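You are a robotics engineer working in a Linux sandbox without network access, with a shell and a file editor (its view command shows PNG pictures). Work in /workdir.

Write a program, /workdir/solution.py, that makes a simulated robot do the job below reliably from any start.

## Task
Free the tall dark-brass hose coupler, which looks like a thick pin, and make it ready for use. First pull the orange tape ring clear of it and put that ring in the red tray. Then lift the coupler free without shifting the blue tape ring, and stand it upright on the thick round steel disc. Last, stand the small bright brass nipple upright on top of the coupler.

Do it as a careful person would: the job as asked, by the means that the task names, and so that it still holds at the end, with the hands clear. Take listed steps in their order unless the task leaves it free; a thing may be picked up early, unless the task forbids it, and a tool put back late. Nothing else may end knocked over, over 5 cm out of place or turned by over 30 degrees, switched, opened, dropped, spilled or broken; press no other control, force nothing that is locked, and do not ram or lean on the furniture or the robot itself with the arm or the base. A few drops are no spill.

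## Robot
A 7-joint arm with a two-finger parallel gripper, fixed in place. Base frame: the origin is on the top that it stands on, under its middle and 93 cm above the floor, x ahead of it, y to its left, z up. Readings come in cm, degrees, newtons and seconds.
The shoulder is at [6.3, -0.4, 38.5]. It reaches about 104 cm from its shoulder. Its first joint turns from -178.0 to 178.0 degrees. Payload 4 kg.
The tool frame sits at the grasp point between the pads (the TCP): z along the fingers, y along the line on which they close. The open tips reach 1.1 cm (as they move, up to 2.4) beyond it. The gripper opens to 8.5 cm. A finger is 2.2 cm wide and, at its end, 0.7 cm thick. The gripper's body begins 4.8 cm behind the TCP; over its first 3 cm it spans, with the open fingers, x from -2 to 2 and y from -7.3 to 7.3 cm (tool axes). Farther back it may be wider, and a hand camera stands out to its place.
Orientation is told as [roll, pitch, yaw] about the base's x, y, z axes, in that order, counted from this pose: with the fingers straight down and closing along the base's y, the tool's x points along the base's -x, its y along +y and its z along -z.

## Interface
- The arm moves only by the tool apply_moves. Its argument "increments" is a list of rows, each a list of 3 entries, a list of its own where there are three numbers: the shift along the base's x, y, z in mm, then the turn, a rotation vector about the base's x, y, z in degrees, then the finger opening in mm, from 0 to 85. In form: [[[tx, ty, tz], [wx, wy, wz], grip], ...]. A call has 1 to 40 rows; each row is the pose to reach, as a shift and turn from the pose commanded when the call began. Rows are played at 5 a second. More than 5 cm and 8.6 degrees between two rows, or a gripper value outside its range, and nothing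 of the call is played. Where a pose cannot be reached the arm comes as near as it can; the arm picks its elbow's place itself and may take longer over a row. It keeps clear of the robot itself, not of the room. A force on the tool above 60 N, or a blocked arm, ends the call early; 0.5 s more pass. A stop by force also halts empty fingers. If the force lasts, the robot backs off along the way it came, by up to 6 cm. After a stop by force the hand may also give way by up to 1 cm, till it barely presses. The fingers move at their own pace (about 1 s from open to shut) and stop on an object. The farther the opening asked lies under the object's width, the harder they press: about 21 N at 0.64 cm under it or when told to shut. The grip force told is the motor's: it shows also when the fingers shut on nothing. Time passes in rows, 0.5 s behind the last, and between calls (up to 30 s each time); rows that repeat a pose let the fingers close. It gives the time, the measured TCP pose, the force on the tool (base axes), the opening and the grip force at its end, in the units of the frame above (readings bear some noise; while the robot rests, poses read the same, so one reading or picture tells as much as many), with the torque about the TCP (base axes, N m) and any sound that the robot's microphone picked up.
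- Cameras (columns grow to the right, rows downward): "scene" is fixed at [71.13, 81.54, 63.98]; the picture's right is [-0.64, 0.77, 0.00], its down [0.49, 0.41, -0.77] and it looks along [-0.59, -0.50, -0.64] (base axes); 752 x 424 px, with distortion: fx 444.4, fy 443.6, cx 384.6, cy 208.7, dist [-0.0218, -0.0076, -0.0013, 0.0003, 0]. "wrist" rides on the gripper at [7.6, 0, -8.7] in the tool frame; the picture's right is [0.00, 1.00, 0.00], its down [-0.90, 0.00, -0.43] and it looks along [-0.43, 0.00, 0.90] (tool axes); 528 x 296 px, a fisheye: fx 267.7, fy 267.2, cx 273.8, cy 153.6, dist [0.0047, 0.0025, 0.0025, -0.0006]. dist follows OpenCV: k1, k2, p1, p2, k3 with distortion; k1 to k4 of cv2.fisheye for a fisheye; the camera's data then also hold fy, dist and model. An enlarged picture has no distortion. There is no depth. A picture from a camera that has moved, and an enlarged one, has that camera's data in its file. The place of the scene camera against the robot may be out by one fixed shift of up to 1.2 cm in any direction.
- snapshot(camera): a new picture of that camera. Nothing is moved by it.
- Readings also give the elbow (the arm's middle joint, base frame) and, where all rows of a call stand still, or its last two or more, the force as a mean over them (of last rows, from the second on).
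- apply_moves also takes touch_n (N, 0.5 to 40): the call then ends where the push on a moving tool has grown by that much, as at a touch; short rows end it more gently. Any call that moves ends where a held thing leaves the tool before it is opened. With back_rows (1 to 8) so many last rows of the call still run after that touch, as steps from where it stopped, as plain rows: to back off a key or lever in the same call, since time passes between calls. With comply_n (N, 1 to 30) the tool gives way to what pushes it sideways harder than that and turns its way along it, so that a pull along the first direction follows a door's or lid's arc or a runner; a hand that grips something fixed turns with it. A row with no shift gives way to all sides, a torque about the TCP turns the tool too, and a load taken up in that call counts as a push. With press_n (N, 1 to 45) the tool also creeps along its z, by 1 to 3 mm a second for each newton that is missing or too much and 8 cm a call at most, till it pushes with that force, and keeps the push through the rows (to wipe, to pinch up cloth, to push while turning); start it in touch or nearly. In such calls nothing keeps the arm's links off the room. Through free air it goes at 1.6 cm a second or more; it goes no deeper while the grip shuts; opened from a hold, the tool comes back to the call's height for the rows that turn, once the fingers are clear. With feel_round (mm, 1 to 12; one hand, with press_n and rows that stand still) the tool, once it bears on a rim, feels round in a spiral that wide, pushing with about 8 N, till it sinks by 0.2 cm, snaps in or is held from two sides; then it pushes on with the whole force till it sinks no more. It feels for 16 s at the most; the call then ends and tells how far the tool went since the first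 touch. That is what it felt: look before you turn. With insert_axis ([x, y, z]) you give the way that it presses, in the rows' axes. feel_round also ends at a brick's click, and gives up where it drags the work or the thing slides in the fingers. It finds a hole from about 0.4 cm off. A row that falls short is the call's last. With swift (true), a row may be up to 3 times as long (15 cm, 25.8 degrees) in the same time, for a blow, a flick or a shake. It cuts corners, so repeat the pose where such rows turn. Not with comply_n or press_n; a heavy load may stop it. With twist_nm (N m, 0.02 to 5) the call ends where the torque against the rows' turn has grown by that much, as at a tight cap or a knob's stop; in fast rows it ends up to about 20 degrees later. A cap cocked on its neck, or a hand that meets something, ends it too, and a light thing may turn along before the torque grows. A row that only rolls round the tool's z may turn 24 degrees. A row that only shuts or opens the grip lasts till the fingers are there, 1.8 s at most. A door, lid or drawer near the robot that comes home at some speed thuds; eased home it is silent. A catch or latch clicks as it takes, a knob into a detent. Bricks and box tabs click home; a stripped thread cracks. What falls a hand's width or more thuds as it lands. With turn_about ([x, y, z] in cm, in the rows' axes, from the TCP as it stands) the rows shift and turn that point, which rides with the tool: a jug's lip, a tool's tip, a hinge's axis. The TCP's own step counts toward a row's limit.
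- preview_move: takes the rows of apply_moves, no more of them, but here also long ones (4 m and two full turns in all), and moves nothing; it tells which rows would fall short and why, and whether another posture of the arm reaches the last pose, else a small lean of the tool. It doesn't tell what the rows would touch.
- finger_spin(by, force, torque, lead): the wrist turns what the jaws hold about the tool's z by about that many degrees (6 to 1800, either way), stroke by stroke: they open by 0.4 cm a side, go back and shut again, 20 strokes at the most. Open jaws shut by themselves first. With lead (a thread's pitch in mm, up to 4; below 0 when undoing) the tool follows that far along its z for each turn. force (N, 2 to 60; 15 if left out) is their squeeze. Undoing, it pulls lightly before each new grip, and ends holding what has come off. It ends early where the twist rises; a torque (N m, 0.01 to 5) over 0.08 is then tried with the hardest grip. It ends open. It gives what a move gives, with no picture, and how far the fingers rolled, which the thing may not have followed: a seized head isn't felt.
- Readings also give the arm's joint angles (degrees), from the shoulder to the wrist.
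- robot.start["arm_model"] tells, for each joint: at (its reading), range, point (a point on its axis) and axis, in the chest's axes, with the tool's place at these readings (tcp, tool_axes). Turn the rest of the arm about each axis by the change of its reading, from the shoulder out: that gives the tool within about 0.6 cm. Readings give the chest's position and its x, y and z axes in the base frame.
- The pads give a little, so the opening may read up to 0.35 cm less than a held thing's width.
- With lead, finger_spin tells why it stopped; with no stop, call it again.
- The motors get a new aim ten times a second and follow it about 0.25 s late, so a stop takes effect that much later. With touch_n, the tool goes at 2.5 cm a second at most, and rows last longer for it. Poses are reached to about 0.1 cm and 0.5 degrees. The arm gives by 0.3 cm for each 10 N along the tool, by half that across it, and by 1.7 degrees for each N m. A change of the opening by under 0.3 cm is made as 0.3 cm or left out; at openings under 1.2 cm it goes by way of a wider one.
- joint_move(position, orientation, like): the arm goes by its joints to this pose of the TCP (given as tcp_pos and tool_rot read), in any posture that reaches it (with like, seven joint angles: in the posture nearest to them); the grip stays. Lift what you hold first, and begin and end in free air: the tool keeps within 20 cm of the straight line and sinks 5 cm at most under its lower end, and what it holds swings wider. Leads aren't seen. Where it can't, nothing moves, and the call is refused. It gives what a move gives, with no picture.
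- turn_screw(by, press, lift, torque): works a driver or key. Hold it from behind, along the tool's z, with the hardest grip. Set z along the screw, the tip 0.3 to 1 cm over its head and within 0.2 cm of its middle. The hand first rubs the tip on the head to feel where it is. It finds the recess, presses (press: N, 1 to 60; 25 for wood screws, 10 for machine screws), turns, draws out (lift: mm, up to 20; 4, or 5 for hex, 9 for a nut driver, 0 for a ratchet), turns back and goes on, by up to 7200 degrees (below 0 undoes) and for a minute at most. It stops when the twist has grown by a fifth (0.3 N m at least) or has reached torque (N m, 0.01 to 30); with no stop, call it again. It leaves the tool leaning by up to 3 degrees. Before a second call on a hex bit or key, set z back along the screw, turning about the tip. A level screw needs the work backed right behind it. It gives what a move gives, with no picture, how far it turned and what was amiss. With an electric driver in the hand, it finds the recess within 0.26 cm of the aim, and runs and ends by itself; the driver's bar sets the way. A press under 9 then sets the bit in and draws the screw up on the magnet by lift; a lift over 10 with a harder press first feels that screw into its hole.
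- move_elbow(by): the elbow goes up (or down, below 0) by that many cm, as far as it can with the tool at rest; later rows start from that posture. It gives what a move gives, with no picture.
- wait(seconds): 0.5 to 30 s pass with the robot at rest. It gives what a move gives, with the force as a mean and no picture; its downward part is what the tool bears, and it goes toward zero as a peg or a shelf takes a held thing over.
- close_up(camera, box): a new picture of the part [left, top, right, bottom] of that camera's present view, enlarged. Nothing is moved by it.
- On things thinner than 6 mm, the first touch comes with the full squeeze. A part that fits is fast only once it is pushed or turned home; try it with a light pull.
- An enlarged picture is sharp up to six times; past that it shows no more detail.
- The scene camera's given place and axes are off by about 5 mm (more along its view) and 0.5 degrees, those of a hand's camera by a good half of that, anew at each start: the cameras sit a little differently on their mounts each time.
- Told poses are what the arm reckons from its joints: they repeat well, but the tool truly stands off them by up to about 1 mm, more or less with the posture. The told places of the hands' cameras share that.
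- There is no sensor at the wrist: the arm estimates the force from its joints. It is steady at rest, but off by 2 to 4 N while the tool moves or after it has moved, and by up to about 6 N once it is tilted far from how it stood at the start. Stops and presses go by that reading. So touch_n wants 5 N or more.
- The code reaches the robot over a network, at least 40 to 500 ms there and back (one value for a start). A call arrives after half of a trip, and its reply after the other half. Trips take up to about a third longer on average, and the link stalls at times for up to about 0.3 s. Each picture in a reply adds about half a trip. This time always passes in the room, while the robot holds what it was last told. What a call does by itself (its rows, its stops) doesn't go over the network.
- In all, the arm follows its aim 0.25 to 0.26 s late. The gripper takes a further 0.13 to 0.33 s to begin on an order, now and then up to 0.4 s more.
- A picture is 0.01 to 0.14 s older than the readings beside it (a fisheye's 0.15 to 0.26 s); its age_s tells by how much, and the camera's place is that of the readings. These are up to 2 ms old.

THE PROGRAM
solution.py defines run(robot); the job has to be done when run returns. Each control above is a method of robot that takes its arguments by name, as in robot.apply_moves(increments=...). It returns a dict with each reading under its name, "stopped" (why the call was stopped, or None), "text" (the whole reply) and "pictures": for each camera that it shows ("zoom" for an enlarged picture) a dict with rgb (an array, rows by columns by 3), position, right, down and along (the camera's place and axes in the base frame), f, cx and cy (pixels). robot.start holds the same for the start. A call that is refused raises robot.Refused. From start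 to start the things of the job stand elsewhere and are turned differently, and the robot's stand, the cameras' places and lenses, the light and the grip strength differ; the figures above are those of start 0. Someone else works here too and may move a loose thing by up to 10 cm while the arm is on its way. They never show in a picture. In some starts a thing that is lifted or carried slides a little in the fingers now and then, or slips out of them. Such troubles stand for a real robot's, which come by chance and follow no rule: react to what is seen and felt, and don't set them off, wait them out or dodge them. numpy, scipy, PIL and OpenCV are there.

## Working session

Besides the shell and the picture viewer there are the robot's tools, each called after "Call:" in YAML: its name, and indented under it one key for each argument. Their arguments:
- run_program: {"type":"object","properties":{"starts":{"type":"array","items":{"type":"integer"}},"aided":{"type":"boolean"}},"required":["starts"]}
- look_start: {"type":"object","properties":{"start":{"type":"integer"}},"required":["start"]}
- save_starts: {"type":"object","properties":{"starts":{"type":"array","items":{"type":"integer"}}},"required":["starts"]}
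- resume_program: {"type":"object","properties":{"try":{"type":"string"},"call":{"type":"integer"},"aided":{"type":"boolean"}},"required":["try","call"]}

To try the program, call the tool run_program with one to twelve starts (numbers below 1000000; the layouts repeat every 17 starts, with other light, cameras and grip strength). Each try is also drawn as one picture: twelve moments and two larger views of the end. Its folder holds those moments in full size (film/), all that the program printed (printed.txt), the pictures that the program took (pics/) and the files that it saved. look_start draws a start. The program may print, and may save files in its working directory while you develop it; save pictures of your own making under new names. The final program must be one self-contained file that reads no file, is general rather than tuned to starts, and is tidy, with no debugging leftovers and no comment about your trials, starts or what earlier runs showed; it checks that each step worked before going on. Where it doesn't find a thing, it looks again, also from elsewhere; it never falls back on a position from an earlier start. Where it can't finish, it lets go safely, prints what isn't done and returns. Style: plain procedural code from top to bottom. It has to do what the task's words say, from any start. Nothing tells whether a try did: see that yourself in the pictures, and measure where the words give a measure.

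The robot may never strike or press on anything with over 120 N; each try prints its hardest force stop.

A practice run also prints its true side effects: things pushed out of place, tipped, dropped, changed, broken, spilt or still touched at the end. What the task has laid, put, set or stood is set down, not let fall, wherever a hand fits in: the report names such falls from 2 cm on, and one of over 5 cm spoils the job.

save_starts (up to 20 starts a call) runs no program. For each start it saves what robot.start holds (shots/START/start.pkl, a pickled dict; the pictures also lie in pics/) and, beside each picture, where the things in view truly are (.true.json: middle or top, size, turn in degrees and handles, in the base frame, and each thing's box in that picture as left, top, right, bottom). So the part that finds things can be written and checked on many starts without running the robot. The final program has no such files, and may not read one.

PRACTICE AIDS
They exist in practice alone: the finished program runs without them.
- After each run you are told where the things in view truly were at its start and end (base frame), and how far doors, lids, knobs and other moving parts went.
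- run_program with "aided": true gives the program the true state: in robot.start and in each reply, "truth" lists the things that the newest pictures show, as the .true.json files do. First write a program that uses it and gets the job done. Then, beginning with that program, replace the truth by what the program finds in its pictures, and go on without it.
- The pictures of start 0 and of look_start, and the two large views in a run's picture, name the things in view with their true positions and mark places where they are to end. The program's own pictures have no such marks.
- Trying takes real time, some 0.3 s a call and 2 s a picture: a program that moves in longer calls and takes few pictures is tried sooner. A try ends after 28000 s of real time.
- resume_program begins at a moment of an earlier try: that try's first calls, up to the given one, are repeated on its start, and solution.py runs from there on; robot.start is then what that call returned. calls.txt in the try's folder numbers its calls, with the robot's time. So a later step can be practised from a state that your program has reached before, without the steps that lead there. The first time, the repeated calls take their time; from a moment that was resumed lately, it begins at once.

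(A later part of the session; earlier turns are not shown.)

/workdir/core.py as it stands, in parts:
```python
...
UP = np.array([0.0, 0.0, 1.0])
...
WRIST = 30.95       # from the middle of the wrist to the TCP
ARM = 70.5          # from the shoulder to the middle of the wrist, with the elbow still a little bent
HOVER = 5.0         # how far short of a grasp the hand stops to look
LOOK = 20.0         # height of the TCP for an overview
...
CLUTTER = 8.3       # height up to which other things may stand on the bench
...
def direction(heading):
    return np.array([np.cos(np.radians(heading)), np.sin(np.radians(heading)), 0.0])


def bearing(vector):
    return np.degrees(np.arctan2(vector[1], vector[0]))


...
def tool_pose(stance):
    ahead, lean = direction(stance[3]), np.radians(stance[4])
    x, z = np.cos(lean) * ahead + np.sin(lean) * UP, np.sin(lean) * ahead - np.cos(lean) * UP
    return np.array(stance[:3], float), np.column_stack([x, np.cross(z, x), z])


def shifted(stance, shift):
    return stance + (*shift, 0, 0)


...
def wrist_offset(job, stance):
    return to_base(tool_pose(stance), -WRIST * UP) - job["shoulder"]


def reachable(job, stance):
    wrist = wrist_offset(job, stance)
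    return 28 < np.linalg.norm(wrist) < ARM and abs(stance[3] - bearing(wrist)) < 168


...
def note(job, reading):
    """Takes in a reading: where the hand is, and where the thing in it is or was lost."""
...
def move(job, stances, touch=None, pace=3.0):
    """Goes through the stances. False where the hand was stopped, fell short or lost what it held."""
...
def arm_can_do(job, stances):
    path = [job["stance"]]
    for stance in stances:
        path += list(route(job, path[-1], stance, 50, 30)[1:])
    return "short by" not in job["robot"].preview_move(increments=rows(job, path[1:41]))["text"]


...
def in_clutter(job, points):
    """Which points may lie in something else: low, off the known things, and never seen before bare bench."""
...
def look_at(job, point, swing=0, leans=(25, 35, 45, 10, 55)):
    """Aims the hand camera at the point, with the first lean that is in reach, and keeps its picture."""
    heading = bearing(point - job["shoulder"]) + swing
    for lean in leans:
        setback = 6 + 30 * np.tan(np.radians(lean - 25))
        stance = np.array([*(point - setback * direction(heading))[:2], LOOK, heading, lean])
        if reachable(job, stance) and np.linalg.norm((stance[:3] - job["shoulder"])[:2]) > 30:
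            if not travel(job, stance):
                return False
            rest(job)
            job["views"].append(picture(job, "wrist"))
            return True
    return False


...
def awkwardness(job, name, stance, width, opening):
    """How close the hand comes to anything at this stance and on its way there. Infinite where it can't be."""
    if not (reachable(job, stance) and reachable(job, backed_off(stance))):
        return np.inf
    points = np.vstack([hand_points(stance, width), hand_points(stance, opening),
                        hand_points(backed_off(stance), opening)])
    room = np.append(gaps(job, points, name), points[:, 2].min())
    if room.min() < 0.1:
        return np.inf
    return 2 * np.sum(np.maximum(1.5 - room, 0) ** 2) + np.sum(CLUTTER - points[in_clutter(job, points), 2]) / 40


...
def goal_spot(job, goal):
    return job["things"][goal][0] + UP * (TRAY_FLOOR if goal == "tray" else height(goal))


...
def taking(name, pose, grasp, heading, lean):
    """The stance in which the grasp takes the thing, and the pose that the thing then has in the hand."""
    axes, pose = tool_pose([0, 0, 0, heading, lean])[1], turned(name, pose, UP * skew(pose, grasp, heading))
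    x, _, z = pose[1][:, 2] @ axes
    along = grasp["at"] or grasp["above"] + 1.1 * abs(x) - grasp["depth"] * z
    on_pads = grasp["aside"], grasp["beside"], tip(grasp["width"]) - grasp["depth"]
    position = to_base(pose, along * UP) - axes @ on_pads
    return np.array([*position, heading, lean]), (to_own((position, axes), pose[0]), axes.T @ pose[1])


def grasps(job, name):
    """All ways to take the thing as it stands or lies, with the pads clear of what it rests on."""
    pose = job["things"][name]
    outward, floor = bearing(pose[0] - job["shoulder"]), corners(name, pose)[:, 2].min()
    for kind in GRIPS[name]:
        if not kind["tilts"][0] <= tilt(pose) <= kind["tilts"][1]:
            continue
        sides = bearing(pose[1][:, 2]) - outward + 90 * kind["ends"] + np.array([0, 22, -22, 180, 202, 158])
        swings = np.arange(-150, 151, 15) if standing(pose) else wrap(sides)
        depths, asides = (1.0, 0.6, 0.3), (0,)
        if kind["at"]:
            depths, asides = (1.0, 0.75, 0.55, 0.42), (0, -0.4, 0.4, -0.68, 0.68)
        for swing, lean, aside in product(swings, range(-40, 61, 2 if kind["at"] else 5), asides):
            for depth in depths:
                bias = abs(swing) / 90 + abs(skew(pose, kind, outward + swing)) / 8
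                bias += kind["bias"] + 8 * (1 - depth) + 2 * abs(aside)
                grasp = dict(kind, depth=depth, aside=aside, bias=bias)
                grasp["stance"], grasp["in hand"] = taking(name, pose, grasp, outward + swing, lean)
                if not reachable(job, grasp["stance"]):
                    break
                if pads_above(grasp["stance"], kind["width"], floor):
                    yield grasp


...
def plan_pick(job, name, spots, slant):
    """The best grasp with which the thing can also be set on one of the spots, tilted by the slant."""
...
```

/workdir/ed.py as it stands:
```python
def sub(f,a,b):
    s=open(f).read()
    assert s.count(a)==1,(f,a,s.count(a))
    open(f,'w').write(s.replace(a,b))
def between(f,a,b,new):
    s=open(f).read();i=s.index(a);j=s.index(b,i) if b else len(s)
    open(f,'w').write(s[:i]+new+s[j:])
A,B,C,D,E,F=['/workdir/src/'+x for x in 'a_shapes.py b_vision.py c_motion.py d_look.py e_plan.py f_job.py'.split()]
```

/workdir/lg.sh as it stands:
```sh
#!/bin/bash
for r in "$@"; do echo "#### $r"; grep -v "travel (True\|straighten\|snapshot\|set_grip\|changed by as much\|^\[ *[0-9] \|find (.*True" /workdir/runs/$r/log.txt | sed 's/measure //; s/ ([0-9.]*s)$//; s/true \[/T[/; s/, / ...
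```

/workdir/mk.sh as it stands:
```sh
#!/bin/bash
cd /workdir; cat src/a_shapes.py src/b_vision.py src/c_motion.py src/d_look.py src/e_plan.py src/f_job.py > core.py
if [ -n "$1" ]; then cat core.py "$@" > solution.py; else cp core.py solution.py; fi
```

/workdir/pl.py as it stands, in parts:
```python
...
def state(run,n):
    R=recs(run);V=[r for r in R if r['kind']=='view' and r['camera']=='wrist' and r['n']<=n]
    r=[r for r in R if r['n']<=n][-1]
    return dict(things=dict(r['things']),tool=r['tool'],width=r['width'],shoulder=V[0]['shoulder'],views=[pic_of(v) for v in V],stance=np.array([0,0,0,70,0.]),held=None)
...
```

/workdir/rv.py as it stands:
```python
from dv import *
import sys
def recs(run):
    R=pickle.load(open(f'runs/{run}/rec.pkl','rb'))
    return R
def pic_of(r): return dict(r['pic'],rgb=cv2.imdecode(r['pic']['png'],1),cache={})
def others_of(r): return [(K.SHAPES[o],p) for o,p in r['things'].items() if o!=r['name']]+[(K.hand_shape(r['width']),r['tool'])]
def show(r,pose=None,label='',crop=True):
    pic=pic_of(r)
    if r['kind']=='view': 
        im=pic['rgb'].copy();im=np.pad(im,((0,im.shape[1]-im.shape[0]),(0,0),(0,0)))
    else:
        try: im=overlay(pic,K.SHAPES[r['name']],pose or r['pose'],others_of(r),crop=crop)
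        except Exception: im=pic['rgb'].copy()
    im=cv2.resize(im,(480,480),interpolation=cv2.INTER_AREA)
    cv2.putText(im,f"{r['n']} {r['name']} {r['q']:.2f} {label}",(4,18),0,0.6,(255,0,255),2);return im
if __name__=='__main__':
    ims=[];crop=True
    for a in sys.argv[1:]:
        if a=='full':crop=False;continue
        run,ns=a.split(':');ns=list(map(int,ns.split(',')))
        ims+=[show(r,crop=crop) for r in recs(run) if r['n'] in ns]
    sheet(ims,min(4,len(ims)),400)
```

```bash
cd /workdir && for r in 013_start2 013_start4; do echo "#### $r"; sed -n '/DROP/,$p' runs/$r/log.txt | grep -v "snapshot\|changed by as much\|find (.*True" | sed 's/measure //; s/true \[/T[/; s/, /,/g; s/=\{10,\}/==/' | cut -c1-170; done
```

```text
#### 013_start2
[ 93  140.2] DROP nipple [44.56,78.27,13.21,40.88,69.51]
[ 94  142.2] set_grip (4.4,4.36,0.1,[44.66,78.3,13.12,40.97,69.8]) (0.0s)
[ 96  145.1] set_grip (3.4,3.35,0.0,[44.66,78.3,13.12,40.97,69.7]) (0.0s)
[ 98  149.0] transfer (('nipple','coupler'),True,'done',['coupler','ring'],'==') (2.4s)
[ 98  149.0] straighten [93.0,75.0,32.0,75.0,-57.0,-26.0,6.0] (0.0s)
[100  152.5] travel (True,[32.9,66.5,20.0,68.2,24.7],'j',[75.0,51.0,15.0,73.0,-21.0,34.0,15.0]) (0.1s)
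[103  153.6] wrist coupler q=0.82 OK  [35.08,72.08,2.95] tilt 0 err [0.08,0.18,-0.15] T[35.0,71.9,6.6] tilt 0 (0.4s)
[105  157.0] travel (True,[41.7,70.1,20.0,63.2,35.1],'j',[68.0,55.0,12.0,68.0,-23.0,23.0,17.0]) (0.1s)
[108  158.1] wrist nipple q=0.00 NO  [46.82,80.18,0.9] tilt 35 err [2.57,5.22,1.34] T[43.6,74.4,0.8] tilt 105 (1.3s)
[110  158.1] wrist nipple q=0.20 NO  [44.09,75.13,0.15] tilt 0 err [0.49,0.73,0.85] T[43.6,74.4,0.8] tilt 105 (1.1s)
[111  158.1] wrist nipple q=0.18 NO  [44.1,75.12,0.12] tilt 0 err [0.5,0.72,0.82] T[43.6,74.4,0.8] tilt 105 (1.0s)
[112  158.1] wrist nipple q=0.74 OK  [44.73,75.63,1.19] tilt 105 err [0.14,0.17,0.0] T[43.6,74.4,0.8] tilt 105 (4.9s)
[113  158.1] wrist disc q=0.54 OK  [35.04,71.91,0.22] tilt 0 err [0.04,0.11,-0.08] T[35.0,71.8,1.7] tilt 0 (0.2s)
[115  158.1] wrist disc q=0.52 OK  [35.05,71.9,0.24] tilt 0 err [0.05,0.1,-0.06] T[35.0,71.8,1.7] tilt 0 (0.1s)
[116  158.1] wrist disc q=0.14 NO  [3.83,80.81,0.17] tilt 0 err [-31.17,9.01,-0.13] T[35.0,71.8,1.7] tilt 0 (0.2s)
[117  158.1] wrist disc q=0.19 NO  [26.48,103.05,0.15] tilt 0 err [-8.52,31.25,-0.15] T[35.0,71.8,1.7] tilt 0 (0.2s)
[117  158.1] plan_pick ('nipple',1,0,None) (0.9s)
[117  158.1] plan_pick ('nipple',3,0,None) (0.9s)
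[118  158.1] plan_pick ('nipple',3,100,{'width': 2.2,'depth': 0.8,'aside': -0.7,'stance': [44.2,75.0,2.8,47.3,30.0],'lean': 25.0}) (3.3s)
[119  183.8] set_grip (4.0,3.96,0.0,[41.68,70.1,20.03,63.22,35.1]) (0.0s)
[121  188.7] travel (True,[42.5,73.2,7.1,47.1,29.8],'j',[77.0,75.0,28.0,49.0,-25.0,32.0,-10.0]) (0.1s)
[123  189.8] wrist nipple q=0.74 OK  [44.68,75.57,1.24] tilt 105 err [0.09,0.11,0.05] T[43.6,74.4,0.8] tilt 105 (1.1s)
[125  196.1] set_grip (1.0000000000000002,2.28,20.9,[44.07,74.93,2.87,47.35,29.9]) (0.0s)
[125  196.1] pick ('nipple',True) (1.2s)
[127  216.4] travel (True,[15.4,67.4,4.1,-6.9,24.6],'j',[106.0,83.0,50.0,41.0,-28.0,69.0,-90.0]) (0.4s)
[128  218.8] lower (True,'dz',0.05) (0.4s)
[128  218.8] put_aside  (0.8s)
[129  220.6] set_grip (4.0,4.04,0.1,[15.38,67.51,3.18,-6.88,24.9]) (0.0s)
[131  224.5] transfer (('nipple','coupler'),False,'done',['coupler','ring'],'==') (24.9s)
[133  240.3] straighten [84.0,30.0,0.0,82.0,0.0,68.0,1.0] (0.0s)
[135  244.2] travel (True,[32.8,66.5,20.0,68.1,24.9],'j',[69.0,50.0,2.0,73.0,-4.0,32.0,3.0]) (0.1s)
[138  245.4] wrist coupler q=0.80 OK  [35.08,72.08,2.96] tilt 0 err [0.08,0.18,-0.14] T[35.0,71.9,6.6] tilt 0 (0.4s)
[140  249.4] travel (True,[15.3,61.4,20.0,82.3,25.0],'j',[81.0,40.0,-1.0,96.0,-0.0,19.0,2.0]) (0.1s)
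[143  250.5] wrist nipple q=0.77 OK  [15.94,67.55,1.43] tilt 105 err [0.0,0.21,-0.06] T[14.5,67.5,1.1] tilt 105 (1.3s)
[144  250.5] plan_pick ('nipple',1,0,{'width': 2.2,'depth': 0.4,'aside': -0.7,'stance': [14.2,67.7,3.0,173.7,-16.0],'lean': 88.9}) (2.1s)
[145  255.8] set_grip (4.0,4.04,0.1,[15.28,61.43,20.02,82.3,25.0]) (0.0s)
[147  262.5] travel (True,[12.8,67.9,7.8,173.4,-16.3],'j',[88.0,74.0,-12.0,41.0,30.0,71.0,70.0]) (0.1s)
[149  263.6] wrist nipple q=0.76 OK  [15.93,67.44,1.51] tilt 105 err [-0.01,0.1,0.01] T[14.5,67.5,1.1] tilt 105 (0.9s)
[151  269.7] set_grip (1.0000000000000002,2.28,20.6,[14.23,67.67,3.06,173.93,-15.6]) (0.0s)
[151  269.7] pick ('nipple',True) (1.1s)
[152  282.4] travel (True,[36.7,66.9,12.7,108.3,45.0],'j',[31.0,72.0,-42.0,71.0,-3.0,23.0,71.0]) (0.3s)
[154  283.5] wrist coupler q=0.85 OK  [35.03,72.03,3.01] tilt 0 err [0.03,0.13,-0.09] T[35.0,71.9,6.6] tilt 0 (0.4s)
[155  283.5] in hand nipple q=0.68 shift [-0.01,-0.06,0.02] tilt 44.8 err [-0.01,0.0,0.03] T[36.2,68.4,11.5] tilt 45
[156  287.7] travel (True,[35.7,70.1,12.3,108.5,89.8],'j',[18.0,119.0,-91.0,63.0,3.0,28.0,117.0]) (0.2s)
[157  290.3] lower (True,'dz',0.03) (0.2s)
[157  290.3] place ('coupler',True) (1.7s)
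[158  292.1] set_grip (4.0,4.04,0.1,[35.73,70.17,11.29,108.6,89.78]) (0.0s)
[161  296.0] wrist nipple q=0.74 OK  [35.07,71.95,10.14] tilt 0 err [-0.03,-0.05,0.04] T[35.1,72.0,11.6] tilt 0 (0.4s)
[161  296.0] transfer (('nipple','coupler'),True,'done',['coupler','nipple','ring'],'==') (7.2s)
[163  300.7] travel (True,[28.7,56.4,20.0,68.5,44.6],'j',[26.0,69.0,-73.0,116.0,-53.0,-58.0,88.0]) (0.1s)
[166  301.9] wrist coupler q=0.79 OK  [35.17,72.25,2.95] tilt 0 err [0.17,0.35,-0.15] T[35.0,71.9,6.6] tilt 0 (0.4s)
[167  301.9] wrist nipple q=0.72 OK  [35.11,72.13,10.21] tilt 0 err [0.01,0.13,0.11] T[35.1,72.0,11.6] tilt 0 (0.9s)
[169  301.9] wrist nipple q=0.16 NO  [38.65,80.82,0.17] tilt 0 err [3.55,8.82,-9.93] T[35.1,72.0,11.6] tilt 0 (1.0s)
[170  301.9] wrist nipple q=0.31 NO  [36.75,77.44,3.61] tilt 13 err [1.9,5.66,-6.53] T[35.1,72.0,11.6] tilt 0 (1.0s)
[171  301.9] wrist nipple q=0.72 OK  [35.12,72.15,10.19] tilt 0 err [0.02,0.15,0.09] T[35.1,72.0,11.6] tilt 0 (0.4s)
[172  301.9] wrist nipple q=0.36 NO  [38.78,81.45,1.58] tilt 114 err [4.14,10.74,-10.63] T[35.1,72.0,11.6] tilt 0 (4.6s)
[173  301.9] wrist nipple q=0.20 NO  [38.02,79.48,3.76] tilt 117 err [3.67,8.59,-8.51] T[35.1,72.0,11.6] tilt 0 (3.9s)
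[174  301.9] wrist nipple q=0.12 NO  [63.82,71.72,1.22] tilt 103 err [30.0,0.43,-10.71] T[35.1,72.0,11.6] tilt 0 (4.5s)
[175  301.9] wrist disc q=0.82 OK  [35.05,71.94,0.39] tilt 0 err [0.05,0.14,0.09] T[35.0,71.8,1.7] tilt 0 (0.2s)
[177  331.9] travel (True,[6.4,47.5,20.0,90.5,34.8],'j',[41.0,63.0,-79.0,132.0,-66.0,-61.0,85.0]) (0.1s)
[180  333.0] wrist ring q=0.97 OK  [6.32,58.87,0.84] tilt 0 err [0.02,0.17,0.09] T[6.3,58.7,1.7] tilt 0 (0.2s)
[181  333.0] wrist tray q=0.91 OK  [6.34,58.89,0.31] tilt 0 err [0.04,0.19,-0.04] T[6.3,58.7,2.1] tilt 0 (0.2s)
#### 013_start4
[ 94  138.8] DROP nipple [37.61,63.21,7.51,118.37,73.35]
[ 95  140.8] set_grip (4.4,4.45,0.0,[37.62,63.23,7.51,118.08,73.1]) (0.0s)
[ 97  143.7] set_grip (3.4,3.44,0.0,[37.62,63.23,7.52,118.18,73.1]) (0.0s)
[ 99  147.6] transfer (('nipple','coupler'),True,'done',['coupler','ring'],'==') (3.4s)
[101  163.9] straighten [59.0,30.0,-1.0,82.0,1.0,68.0,0.0] (0.0s)
[103  168.6] travel (True,[29.4,62.5,20.0,69.9,25.0],'j',[68.0,45.0,-3.0,85.0,4.0,25.0,-3.0]) (0.1s)
[106  169.7] wrist coupler q=0.83 OK  [31.51,68.15,2.97] tilt 0 err [0.11,-0.15,-0.13] T[31.4,68.3,6.6] tilt 0 (0.4s)
[108  172.7] travel (True,[33.8,60.4,20.0,65.7,25.1],'j',[63.0,45.0,-3.0,86.0,4.0,24.0,-2.0]) (0.0s)
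[111  173.8] wrist nipple q=0.56 OK  [36.42,65.12,0.69] tilt 20 err [0.21,-0.41,0.6] T[36.5,65.1,1.5] tilt 0 (1.3s)
[113  173.8] wrist nipple q=0.30 NO  [31.68,67.85,10.32] tilt 0 err [-4.82,2.75,10.32] T[36.5,65.1,1.5] tilt 0 (1.1s)
[114  173.8] wrist nipple q=0.84 OK  [36.62,64.92,0.0] tilt 0 err [0.12,-0.18,0.0] T[36.5,65.1,1.5] tilt 0 (0.4s)
[115  173.8] wrist disc q=0.91 OK  [31.55,68.1,0.23] tilt 0 err [0.15,-0.1,-0.07] T[31.4,68.2,1.7] tilt 0 (0.2s)
[115  173.8] plan_pick ('nipple',1,0,None) (1.5s)
[115  173.8] plan_pick ('nipple',3,0,None) (1.4s)
[115  173.8] plan_pick ('nipple',3,0,None) (2.8s)
[115  173.8] transfer (('nipple','coupler'),False,'done',['coupler','ring'],'==') (12.7s)
[115  173.8] straighten [63.0,44.0,-3.0,86.0,4.0,24.0,-2.0] (0.0s)
[117  189.0] travel (True,[29.4,62.6,20.0,69.7,24.5],'j',[67.0,45.0,-3.0,84.0,4.0,26.0,-3.0]) (0.0s)
[120  190.1] wrist coupler q=0.83 OK  [31.49,68.16,2.91] tilt 0 err [0.09,-0.14,-0.19] T[31.4,68.3,6.6] tilt 0 (0.4s)
[122  193.0] travel (True,[34.1,59.4,20.0,65.4,24.9],'j',[63.0,44.0,-3.0,88.0,4.0,24.0,-2.0]) (0.0s)
[125  194.1] wrist nipple q=0.84 OK  [36.59,64.92,0.0] tilt 0 err [0.09,-0.18,0.0] T[36.5,65.1,1.5] tilt 0 (0.8s)
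[126  194.1] wrist disc q=0.90 OK  [31.52,68.12,0.2] tilt 0 err [0.12,-0.08,-0.1] T[31.4,68.2,1.7] tilt 0 (0.2s)
[126  194.1] plan_pick ('nipple',1,0,None) (1.7s)
[126  194.1] plan_pick ('nipple',3,0,None) (1.6s)
[126  194.1] plan_pick ('nipple',3,0,None) (2.6s)
[126  194.1] transfer (('nipple','coupler'),False,'done',['coupler','ring'],'==') (7.5s)
[126  194.1] straighten [63.0,44.0,-3.0,88.0,4.0,24.0,-2.0] (0.0s)
[128  203.8] travel (True,[29.4,62.6,20.0,70.1,25.0],'j',[67.0,45.0,-4.0,85.0,4.0,25.0,-3.0]) (0.0s)
[131  204.9] wrist coupler q=0.83 OK  [31.48,68.18,2.97] tilt 0 err [0.08,-0.12,-0.13] T[31.4,68.3,6.6] tilt 0 (0.5s)
[133  208.1] travel (True,[34.1,59.5,20.0,65.3,25.1],'j',[63.0,44.0,-3.0,88.0,4.0,24.0,-2.0]) (0.0s)
[136  209.2] wrist nipple q=0.84 OK  [36.63,64.91,0.0] tilt 0 err [0.13,-0.19,0.0] T[36.5,65.1,1.5] tilt 0 (0.8s)
[137  209.2] wrist disc q=0.92 OK  [31.54,68.09,0.2] tilt 0 err [0.14,-0.11,-0.1] T[31.4,68.2,1.7] tilt 0 (0.2s)
[137  209.2] plan_pick ('nipple',1,0,None) (1.3s)
[137  209.2] plan_pick ('nipple',3,0,None) (1.2s)
[137  209.2] plan_pick ('nipple',3,0,None) (2.6s)
[137  209.2] transfer (('nipple','coupler'),False,'done',['coupler','ring'],'==') (6.9s)
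[137  209.2] straighten [63.0,44.0,-3.0,88.0,4.0,24.0,-2.0] (0.0s)
[139  218.2] travel (True,[29.4,62.6,20.0,70.0,25.1],'j',[67.0,45.0,-3.0,85.0,5.0,25.0,-3.0]) (0.0s)
[142  219.3] wrist coupler q=0.83 OK  [31.49,68.16,2.93] tilt 0 err [0.09,-0.14,-0.17] T[31.4,68.3,6.6] tilt 0 (0.4s)
[144  222.2] travel (True,[34.1,59.5,20.0,64.9,24.9],'j',[63.0,44.0,-3.0,87.0,4.0,24.0,-3.0]) (0.0s)
[147  223.3] wrist nipple q=0.84 OK  [36.6,64.92,0.0] tilt 0 err [0.1,-0.18,0.0] T[36.5,65.1,1.5] tilt 0 (1.0s)
[148  223.3] wrist disc q=0.92 OK  [31.51,68.1,0.19] tilt 0 err [0.11,-0.1,-0.11] T[31.4,68.2,1.7] tilt 0 (0.2s)
[148  223.3] plan_pick ('nipple',1,0,None) (1.3s)
[148  223.3] plan_pick ('nipple',3,0,None) (1.0s)
[148  223.3] plan_pick ('nipple',3,0,None) (1.9s)
[148  223.3] transfer (('nipple','coupler'),False,'done',['coupler','ring'],'==') (5.9s)
[148  223.3] straighten [63.0,44.0,-3.0,87.0,4.0,24.0,-3.0] (0.0s)
[150  231.3] travel (True,[29.4,62.5,20.0,70.0,25.3],'j',[67.0,45.0,-4.0,86.0,5.0,24.0,-3.0]) (0.0s)
[153  232.4] wrist coupler q=0.84 OK  [31.5,68.15,2.94] tilt 0 err [0.1,-0.15,-0.16] T[31.4,68.3,6.6] tilt 0 (0.4s)
[155  235.4] travel (True,[34.0,59.5,20.0,65.4,25.3],'j',[63.0,44.0,-3.0,88.0,4.0,23.0,-3.0]) (0.0s)
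[158  236.5] wrist nipple q=0.85 OK  [36.62,64.91,0.0] tilt 0 err [0.12,-0.19,0.0] T[36.5,65.1,1.5] tilt 0 (0.8s)
[159  236.5] wrist disc q=0.91 OK  [31.55,68.09,0.18] tilt 0 err [0.15,-0.11,-0.12] T[31.4,68.2,1.7] tilt 0 (0.2s)
[159  236.5] plan_pick ('nipple',1,0,None) (1.3s)
[159  236.5] plan_pick ('nipple',3,0,None) (1.3s)
[159  236.5] plan_pick ('nipple',3,0,None) (2.4s)
[159  236.5] transfer (('nipple','coupler'),False,'done',['coupler','ring'],'==') (6.6s)
```

```bash
cd /workdir && for r in 013_start5 013_start10; do echo "#### $r"; sed -n '/DROP/,$p' runs/$r/log.txt | grep -v "snapshot\|changed by as much\|find (.*True\|straighten\|wrist disc\|wrist coupler" | sed 's/measure //; s/true \[/T[/; s/, /,/g; s/=\{10,\}/==/; s/ ([0-9.]*s)$//' | cut -c1-150 | head -48; done
```

```text
#### 013_start5
[114  182.6] DROP nipple [38.41,71.92,11.86,15.2,63.26]
[115  184.8] set_grip (4.4,4.44,0.1,[38.35,71.91,11.92,15.44,63.2])
[117  187.6] set_grip (3.4,3.43,0.0,[38.35,71.91,11.92,15.44,63.2])
[119  193.1] transfer (('nipple','coupler'),True,'done',['coupler','ring'],'==')
[121  197.1] travel (True,[29.5,62.8,20.0,69.7,25.0],'j',[54.0,49.0,-28.0,84.0,41.0,31.0,-31.0])
[126  201.5] travel (True,[38.2,67.2,20.0,64.7,24.9],'j',[52.0,57.0,-29.0,64.0,37.0,41.0,-22.0])
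[129  202.6] wrist nipple q=0.00 NO  [40.71,72.55,0.75] tilt 28 err [4.23,-1.43,1.18] T[35.8,73.8,0.9] tilt 98
[131  202.6] wrist nipple q=0.21 NO  [36.78,73.29,2.9] tilt 0 err [0.98,-0.51,3.5] T[35.8,73.8,0.9] tilt 98
[132  202.6] wrist nipple q=0.18 NO  [36.54,73.66,0.25] tilt 0 err [0.74,-0.14,0.85] T[35.8,73.8,0.9] tilt 98
[133  202.6] wrist nipple q=0.16 NO  [32.07,68.83,10.0] tilt 0 err [-3.73,-4.97,10.6] T[35.8,73.8,0.9] tilt 98
[134  202.6] wrist nipple q=0.76 OK  [37.38,73.55,1.31] tilt 98 err [0.13,0.04,0.2] T[35.8,73.8,0.9] tilt 98
[139  202.6] plan_pick ('nipple',1,0,None)
[139  202.6] plan_pick ('nipple',3,0,None)
[139  202.6] plan_pick ('nipple',3,98,None)
[139  202.6] transfer (('nipple','coupler'),False,'done',['coupler','ring'],'==')
[141  228.3] travel (True,[29.5,62.8,20.0,70.0,25.2],'j',[54.0,49.0,-27.0,84.0,41.0,31.0,-31.0])
[146  232.5] travel (True,[35.1,68.0,20.0,66.8,25.4],'j',[53.0,57.0,-29.0,67.0,38.0,39.0,-24.0])
[149  233.6] wrist nipple q=0.77 OK  [37.39,73.54,1.28] tilt 98 err [0.13,0.04,0.18] T[35.8,73.8,0.9] tilt 98
[154  233.6] plan_pick ('nipple',1,0,None)
[154  233.6] plan_pick ('nipple',3,0,None)
[154  233.6] plan_pick ('nipple',3,98,None)
[154  233.6] transfer (('nipple','coupler'),False,'done',['coupler','ring'],'==')
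[156  242.4] travel (True,[29.5,62.7,20.0,69.9,25.0],'j',[54.0,49.0,-27.0,84.0,40.0,30.0,-30.0])
[161  246.6] travel (True,[35.1,68.0,20.0,67.4,24.9],'j',[53.0,57.0,-31.0,66.0,39.0,41.0,-23.0])
[164  247.7] wrist nipple q=0.77 OK  [37.37,73.57,1.26] tilt 98 err [0.11,0.07,0.16] T[35.8,73.8,0.9] tilt 98
[169  247.7] plan_pick ('nipple',1,0,None)
[169  247.7] plan_pick ('nipple',3,0,None)
[169  247.7] plan_pick ('nipple',3,98,None)
[169  247.7] transfer (('nipple','coupler'),False,'done',['coupler','ring'],'==')
[171  257.6] travel (True,[29.5,62.8,20.0,69.7,24.9],'j',[54.0,49.0,-28.0,84.0,41.0,31.0,-31.0])
[176  261.9] travel (True,[35.0,68.1,20.1,66.9,25.4],'j',[53.0,57.0,-30.0,66.0,38.0,40.0,-24.0])
[179  262.9] wrist nipple q=0.77 OK  [37.37,73.55,1.17] tilt 98 err [0.11,0.05,0.06] T[35.8,73.8,0.9] tilt 98
[184  262.9] plan_pick ('nipple',1,0,None)
[184  262.9] plan_pick ('nipple',3,0,None)
[184  262.9] plan_pick ('nipple',3,98,None)
[184  262.9] transfer (('nipple','coupler'),False,'done',['coupler','ring'],'==')
#### 013_start10
```

View /workdir/runs/013_start2/film.png

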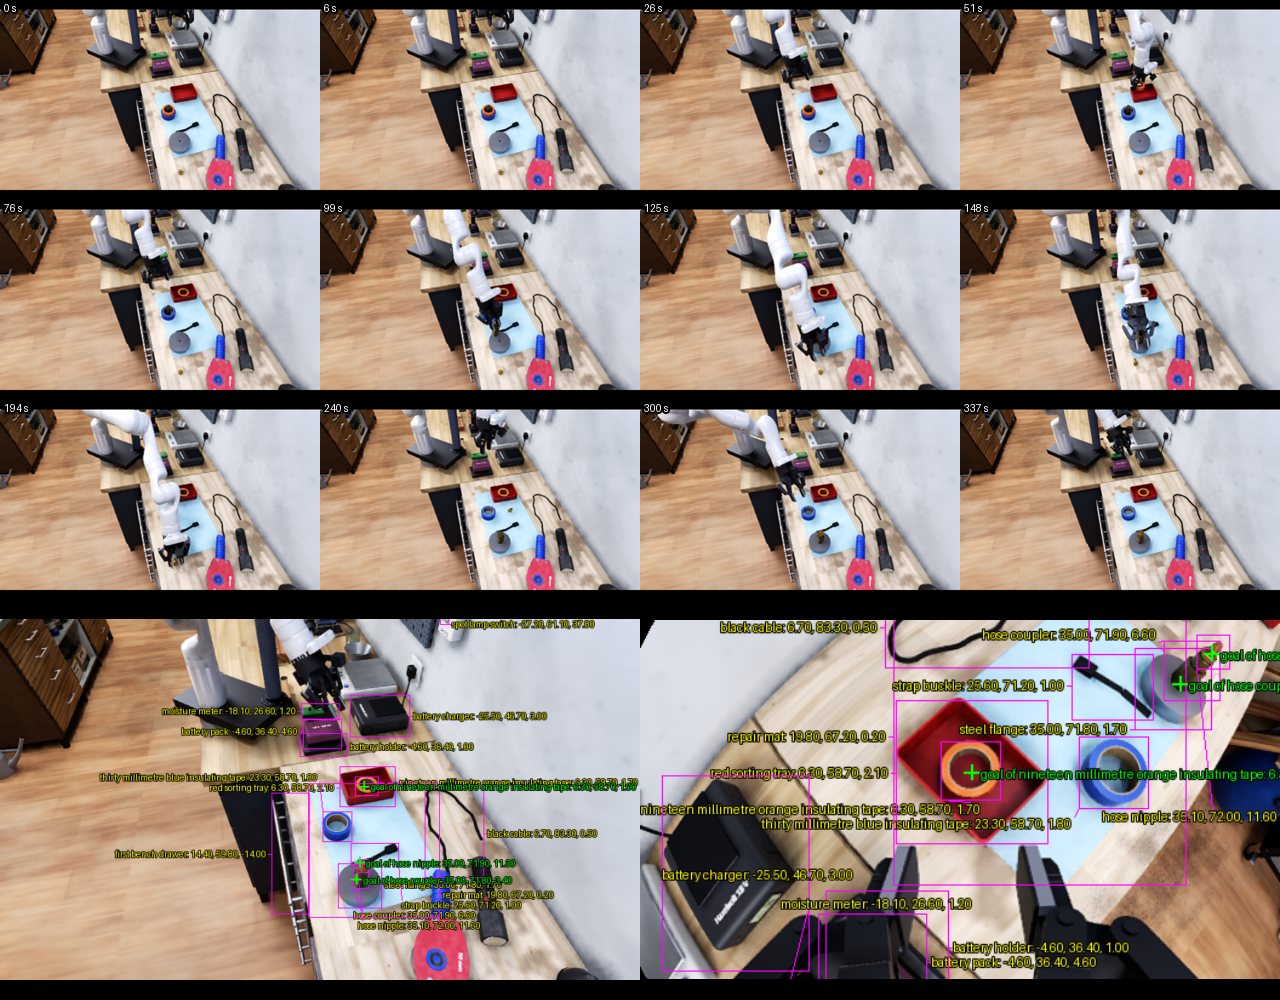

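```bash
cd /workdir && grep -v "snapshot\|changed by as much\|straighten\|wrist disc\|wrist coupler\|set_grip" runs/013_start10/log.txt | sed 's/measure //; s/true \[/T[/; s/, /,/g; s/=\{10,\}/==/; s/ ([0-9.]*s)$//' | cut -c1-220 | sed -n '/transfer ((.coupler.,.disc.),True,.done.,\[.coupler/,$p' | head -30; grep "scene nipple" runs/013_start10/log.txt; cat info.py | head -30; ls shots | wc -l
```

```text
[ 74  110.5] transfer (('coupler','disc'),True,'done',['coupler','ring'],'==')
[ 76  113.0] travel (True,[29.4,62.7,20.0,69.9,25.3],'j',[72.0,45.0,6.0,86.0,-10.0,25.0,9.0])
[ 79  114.1] find ('coupler',True)
[ 81  118.0] travel (True,[45.7,70.3,20.0,60.8,25.2],'j',[63.0,63.0,8.0,45.0,-10.0,48.0,5.0])
[ 84  119.0] wrist nipple q=0.88 OK  [48.91,75.03,0.0] tilt 0 err [-0.09,0.03,0.0] T[49.0,75.0,1.5] tilt 0
[ 84  119.0] find ('nipple',True)
[ 85  119.0] plan_pick ('nipple',1,0,{'width': 1.4,'depth': 1.0,'aside': 0.0,'stance': [48.7,74.2,3.7,75.5,35.0],'lean': 35.0})
[ 88  127.7] travel (True,[48.0,71.4,7.9,75.5,34.9],'j',[52.0,73.0,-9.0,52.0,-11.0,23.0,32.0])
[ 90  128.8] wrist nipple q=0.00 NO  [48.57,73.87,0.02] tilt 0 err [-4.13,-10.03,0.02] T[52.7,83.9,1.5] tilt 0
[ 90  128.8] pick ('nipple',False)
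[ 90  128.8] transfer (('nipple','coupler'),True,'done',['coupler','ring'],'==')
[ 92  134.5] travel (True,[29.4,62.7,20.0,69.7,25.1],'j',[74.0,45.0,8.0,85.0,-13.0,25.0,11.0])
[ 95  135.6] find ('coupler',True)
[ 97  139.4] travel (True,[46.0,69.8,20.0,60.2,25.0],'j',[64.0,63.0,11.0,45.0,-13.0,48.0,6.0])
[100  140.5] wrist nipple q=0.00 NO  [48.35,72.72,0.01] tilt 0 err [-4.35,-11.18,0.01] T[52.7,83.9,1.5] tilt 0
[102  140.5] wrist nipple q=0.82 OK  [52.57,83.96,0.0] tilt 0 err [-0.13,0.06,0.0] T[52.7,83.9,1.5] tilt 0
[102  140.5] find ('nipple',True)
[102  140.5] plan_pick ('nipple',1,0,None)
[102  140.5] plan_pick ('nipple',1,0,None)
[102  140.5] plan_pick ('nipple',1,0,None)
[102  140.5] transfer (('nipple','coupler'),False,'done',['coupler','ring'],'==')
[104  149.6] travel (True,[29.5,62.6,20.0,69.7,24.9],'j',[74.0,45.0,8.0,85.0,-13.0,26.0,11.0])
[107  150.7] find ('coupler',True)
[109  155.0] travel (True,[47.1,74.1,20.1,61.5,35.1],'j',[64.0,64.0,9.0,48.0,-14.0,34.0,8.0])
[112  156.1] wrist nipple q=0.79 OK  [52.6,83.96,0.0] tilt 0 err [-0.1,0.06,0.0] T[52.7,83.9,1.5] tilt 0
[112  156.1] find ('nipple',True)
[112  156.1] plan_pick ('nipple',1,0,None)
[112  156.1] plan_pick ('nipple',1,0,None)
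[112  156.1] plan_pick ('nipple',1,0,None)
[112  156.1] transfer (('nipple','coupler'),False,'done',['coupler','ring'],'==')
[ 10    1.4] measure scene nipple q=0.72 OK  [48.65, 75.54, 0.15] tilt 0 err [-0.35, 0.54, 0.15] true [49.0, 75.0, 1.5] tilt 0 (0.3s)
import pickle,json,sys
for i in map(int,sys.argv[1:]):
    s=pickle.load(open(f'shots/{i}/start.pkl','rb'))
    t=json.load(open(f'shots/{i}/pics/000_scene.true.json'))
    print('==',i,s['tcp_pos'],s['tool_rot'],s['joint angles'],'cam',s['pictures']['scene']['position'],s['pictures']['scene']['f'], s['pictures']['wrist']['f'])
    for th in sorted(t['things'],key=lambda a:a['name']):
        if any(k in th['name'] for k in ['coupler','nipple','orange','tray','flange']):
            print('   ',th['name'][:20].ljust(20),th.get('centre'),th.get('size'),th.get('yaw'),th.get('foot_top_z'))
17
```

```bash
cd /workdir && cat core.py > solution.py && cat >> solution.py <<'EOF'

def run(robot):
    start = robot.start
    shoulder = np.array(start["chest position"]) + start["arm_model"]["point"][1] @ np.array(start["chest axes"])
    heading = bearing(start["tcp_pos"] - shoulder) + start["joint angles"][6]
    job = {"robot": robot, "shoulder": shoulder, "stance": np.array([0, 0, 0, heading, 0]), "grip": 8.5,
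           "held": None, "things": {}, "views": [], "done": set(), "camera error": np.zeros(3)}
    note(job, start)
    print(np.round(start["arm_model"]["point"],2).tolist())
    for lean,swing in ((65,0),(55,-20)):
      for d in (68,70.5,71.5,72.2,72.7,73.0,73.3,70):
        z=12.0
        zw=z+WRIST*np.cos(np.radians(lean))-shoulder[2]
        w=shoulder+np.sqrt(d*d-zw*zw)*direction(56)+zw*UP
        st=np.array([0,0,0,56+swing,lean],float)
        st[:3]=w+WRIST*tool_pose(st)[1][:,2]
        if d==68: move(job,[shifted(st,10*UP)])
        can=arm_can_do(job,[st])
        t=robot.wait(seconds=0.5)['t']
        ok=move(job,[st],9,pace=0.5 if d!=68 else 3)
        r=robot.wait(seconds=0.5)
        print(lean,d,can,ok,np.round(job['stance']-st,2).tolist(),np.round(job['joints']).tolist(),r['ft_force'],round(r['t']-t,1))
EOF
```

```text
(no output)
```

Call:
run_program:
  starts: [10]
  aided: true

```text
start 10: the program ran to its end; ended at 73 s after 66 calls; force stops 0; side effects: none; picture: runs/014_start10/film.png
truly, at the start (base frame, cm): nineteen millimetre orange insulating tape middle [19.8, 55.2, 4.2], turned -45.0 degrees; red sorting tray middle [2.8, 55.2, 2.1], turned -45.0 degrees; hose coupler middle [19.8, 55.2, 3.8], turned -45.0 degrees; steel flange middle [31.5, 68.2, 1.7], turned -45.0 degrees; hose nipple middle [49.0, 75.0, 1.5], turned 108.0 degrees; thirty millimetre blue insulating tape middle [19.8, 55.2, 1.8], turned -45.0 degrees
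truly, at the end (base frame, cm): nineteen millimetre orange insulating tape middle [19.8, 55.2, 4.2], turned -45.0 degrees; red sorting tray middle [2.8, 55.2, 2.1], turned -45.0 degrees; hose coupler middle [19.8, 55.2, 3.8], turned -45.0 degrees; steel flange middle [31.5, 68.2, 1.7], turned -45.0 degrees; thirty millimetre blue insulating tape middle [19.8, 55.2, 1.8], turned -45.0 degrees; heater mode dial middle [71.2, 96.0, 24.8], turned to 0.0 degrees (shut 0.0, open 120.0); clamp jaw middle [53.1, 97.3, 0.8], turned -40.0 degrees; fan heater middle [71.0, 103.2, 13.9], turned 45.0 degrees; heater fan middle [69.2, 105.0, 11.2], turned to 0.0 degrees (shut 0.0, open 360.0); heater thermostat dial middle [78.3, 103.0, 24.8], turned to 0.0 degrees (shut 0.0, open 240.0); tape dispenser middle [32.4, 87.4, 3.6], turned 19.0 degrees; cable tie packet middle [46.0, 109.6, 0.7], turned 27.0 degrees
truly, parts that move: heater mode dial turns from 0 (shut) to 120 (open) degrees: 0 at the start, 0 to 0 on the way, 0 at the end; heater thermostat dial turns from 0 (shut) to 240 (open) degrees: 0 at the start, 0 to 0 on the way, 0 at the end; heater fan turns from 0 (shut) to 360 (open) degrees: 0 at the start, 0 to 0 on the way, 0 at the end
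[[6.0, 0.0, -12.83], [6.21, -0.5, 0.0], [13.99, 2.1, 19.39], [21.12, 5.76, 38.85], [34.35, 19.33, 30.15], [41.27, 26.0, 25.69], [41.26, 26.02, 8.95]]
65 68 True True [0.08, 0.03, 0.04, -0.01, 0.1] [43.0, 87.0, -40.0, 45.0, -27.0, -18.0, 66.0] [-3.3, -0.5, 4.1] 5.9
65 70.5 True True [-0.05, -0.05, -0.03, -0.01, 0.0] [48.0, 89.0, -32.0, 34.0, -40.0, -11.0, 71.0] [-3.0, -0.1, 4.1] 2.9
65 71.5 True True [0.03, -0.04, 0.07, -0.01, 0.1] [51.0, 90.0, -21.0, 29.0, -52.0, -6.0, 74.0] [-2.8, -0.9, 5.1] 2.5
65 72.2 True True [-0.04, 0.13, 0.02, 0.08, -0.2] [58.0, 90.0, 11.0, 24.0, -76.0, 3.0, 66.0] [-2.4, 0.1, 5.6] 2.4
65 72.7 True True [0.02, -0.1, -0.05, 0.09, 0.0] [59.0, 92.0, 24.0, 21.0, -82.0, 6.0, 58.0] [-2.6, 0.3, 4.5] 2.1
65 73.0 True True [-0.0, 0.03, 0.01, 0.09, 0.0] [60.0, 94.0, 33.0, 18.0, -77.0, 9.0, 44.0] [-2.0, -0.7, 3.7] 2.1
65 73.3 True True [-0.02, -0.07, -0.01, 0.09, 0.0] [60.0, 95.0, 38.0, 16.0, -74.0, 10.0, 36.0] [-1.6, -1.0, 3.4] 2.1
65 70 True True [0.02, 0.08, 0.02, -0.41, 0.0] [47.0, 89.0, -35.0, 36.0, -38.0, -13.0, 73.0] [-2.2, -0.4, 3.8] 3.8
55 68 True True [0.06, 0.07, 0.04, 0.16, -0.2] [47.0, 80.0, -26.0, 45.0, -78.0, -27.0, 90.0] [-2.2, -0.2, 5.9] 5.9
55 70.5 True True [0.04, 0.03, 0.05, -0.3, 0.1] [49.0, 85.0, -30.0, 34.0, -86.0, -28.0, 103.0] [-1.4, -0.5, 4.8] 2.9
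55 71.5 True True [-0.02, 0.01, -0.12, 0.2, -0.1] [49.0, 88.0, -33.0, 28.0, -90.0, -29.0, 111.0] [-2.4, 0.1, 3.8] 2.3
55 72.2 True True [-0.02, -0.06, 0.02, -0.4, -0.0] [50.0, 89.0, -35.0, 24.0, -92.0, -30.0, 116.0] [-2.3, -0.2, 4.6] 2.3
55 72.7 True True [-0.02, -0.03, 0.08, 0.1, 0.0] [51.0, 91.0, -37.0, 20.0, -94.0, -30.0, 121.0] [-2.8, -0.7, 3.6] 2.3
55 73.0 True True [0.0, 0.04, 0.0, 0.1, 0.0] [52.0, 92.0, -39.0, 16.0, -96.0, -31.0, 125.0] [-3.1, -0.7, 3.5] 2.1
55 73.3 True True [-0.01, 0.02, -0.07, 0.1, 0.0] [52.0, 93.0, -40.0, 13.0, -97.0, -31.0, 128.0] [-3.5, -0.4, 3.8] 2.1
55 70 True True [0.07, -0.05, 0.08, 0.1, 0.0] [48.0, 84.0, -29.0, 37.0, -84.0, -28.0, 100.0] [-2.2, 0.1, 4.0] 3.5
```

```bash
cd /workdir && python - <<'EOF'
from ed import *
sub(A,'''HOVER = 5.0 ''','''STRETCH = 2.7       # how much farther the arm reaches at need
HOVER = 5.0 ''')
sub(C,'''def reachable(job, stance):
    wrist = wrist_offset(job, stance)
    return 28 < np.linalg.norm(wrist) < ARM and abs''','''def overreach(job, stance):
    return max(np.linalg.norm(wrist_offset(job, stance)) - ARM, 0)


def reachable(job, stance):
    wrist = wrist_offset(job, stance)
    return 28 < np.linalg.norm(wrist) < ARM + STRETCH and abs''')
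sub(C,'''        wrist = wrist_offset(job, stance)
        stance[:3] -= 1.1 * max(np.linalg.norm(wrist) - ARM, 0) * direction(bearing(wrist))
''','''        stance[:3] -= 1.1 * overreach(job, stance) * direction(bearing(wrist_offset(job, stance)))
''')
sub(E,'''    return 2 * np.sum(np.maximum(1.5 - room, 0) ** 2) + np.sum(CLUTTER - points[in_clutter(job, points), 2]) / 40
''','''    crowding = 2 * np.sum(np.maximum(1.5 - room, 0) ** 2) + np.sum(CLUTTER - points[in_clutter(job, points), 2]) / 40
    return crowding + overreach(job, stance)
''')
sub(E,'''1.1 * abs(x) - grasp["depth"] * z''','''1.1 * abs(x) + grasp["aside"] * x - grasp["depth"] * z''')
sub(E,'''        depths, asides = (1.0, 0.6, 0.3), (0,)
        if kind["at"]:
            depths, asides = (1.0, 0.75, 0.55, 0.42), (0, -0.4, 0.4, -0.68, 0.68)
        for swing, lean, aside in product(swings, range(-40, 61, 2 if kind["at"] else 5), asides):
            for depth in depths:
''','''        for swing, lean, aside in product(swings, range(-40, 71, 2 if kind["at"] else 5), (0, -0.66, 0.66)):
            for depth in (1.0, 0.75, 0.55, 0.42):
''')
sub(D,'''        if reachable(job, stance) and np.linalg.norm((stance[:3] - job["shoulder"])[:2]) > 30:''',
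'''        if not overreach(job, stance) and np.linalg.norm((stance[:3] - job["shoulder"])[:2]) > 30:''')
EOF
./mk.sh && cat > pm.py <<'EOF'
from pl import *
import sys
K.in_clutter=lambda j,p:np.zeros(p.shape[:-1],bool)
J=state('011_start10',132)
sh=float(sys.argv[1])
for k in J['things']: J['things'][k]=(J['things'][k][0]+(sh,sh,0),J['things'][k][1])
D=J['things']['disc'][0]
out=K.bearing(D-J['shoulder']);u=K.direction(out);v=K.direction(out-90)
def one(a):
    job=dict(J,things=dict(J['things']));p=D+a[0]*u+a[1]*v;d=np.hypot(*a)
    if d<2.7 or 4.6<d<6.0: return ' '
    p[2]=3.1 if d<5 else 0.15
    if np.linalg.norm((p-job['things']['blue ring'][0])[:2])<4.9: return ' '
    job['things']['nipple']=(p,np.eye(3))
    g=K.plan_pick(job,'nipple',[K.goal_spot(job,'coupler')],0)
    if g: return 'o' if g['depth']==1 and g['aside']==0 else '+'
    del job['things']['coupler']
    return 'c' if K.plan_pick(job,'nipple',[np.array([15,66,.3])],0) else 'X'
if __name__=='__main__':
    P=Pool(2);V=range(-12,13,2)
    for a in range(24,-10,-2):
        t=time.time();print(f"{a:3d} r{np.linalg.norm((D+a*u-J['shoulder'])[:2]):.0f}",' '.join(P.map(one,[(a,b) for b in V])),round(time.time()-t),flush=True)
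EOF
OMP_NUM_THREADS=1 timeout 575 python pm.py 3.5
```

```text
 24 r102 X X X X X X X X X X X X X 4
 22 r100 X X X X X X X X X X X X X 3
 20 r98 o o o o + + o + + o o o o 3
 18 r96 o o o o o o o o o o o o o 5
 16 r94 o o o o o o o o o o o o o 5
 14 r92 o o o o o o o o o o o o o 7
 12 r90 o o o o o o o o o o o o o 9
 10 r88 o o o o + o o o + o o o o 10
  8 r86 o o o o o o c o + o o o o 12
  6 r84 o o o o o c c c o o o o o 19
  4 r82 o o o o   + + +   o o o o 11
  2 r80 o o o + + c   c + + o o o 19
  0 r78 o o + + +       + + + o o 13
 -2 r76 o o o + o +   + o + o o o 15
 -4 r74 o o o o   o o o   o o o o 8
 -6 r72 o o o o o + + + o o o o o 18
 -8 r70 o o o o o o o o o o o o o 11
```

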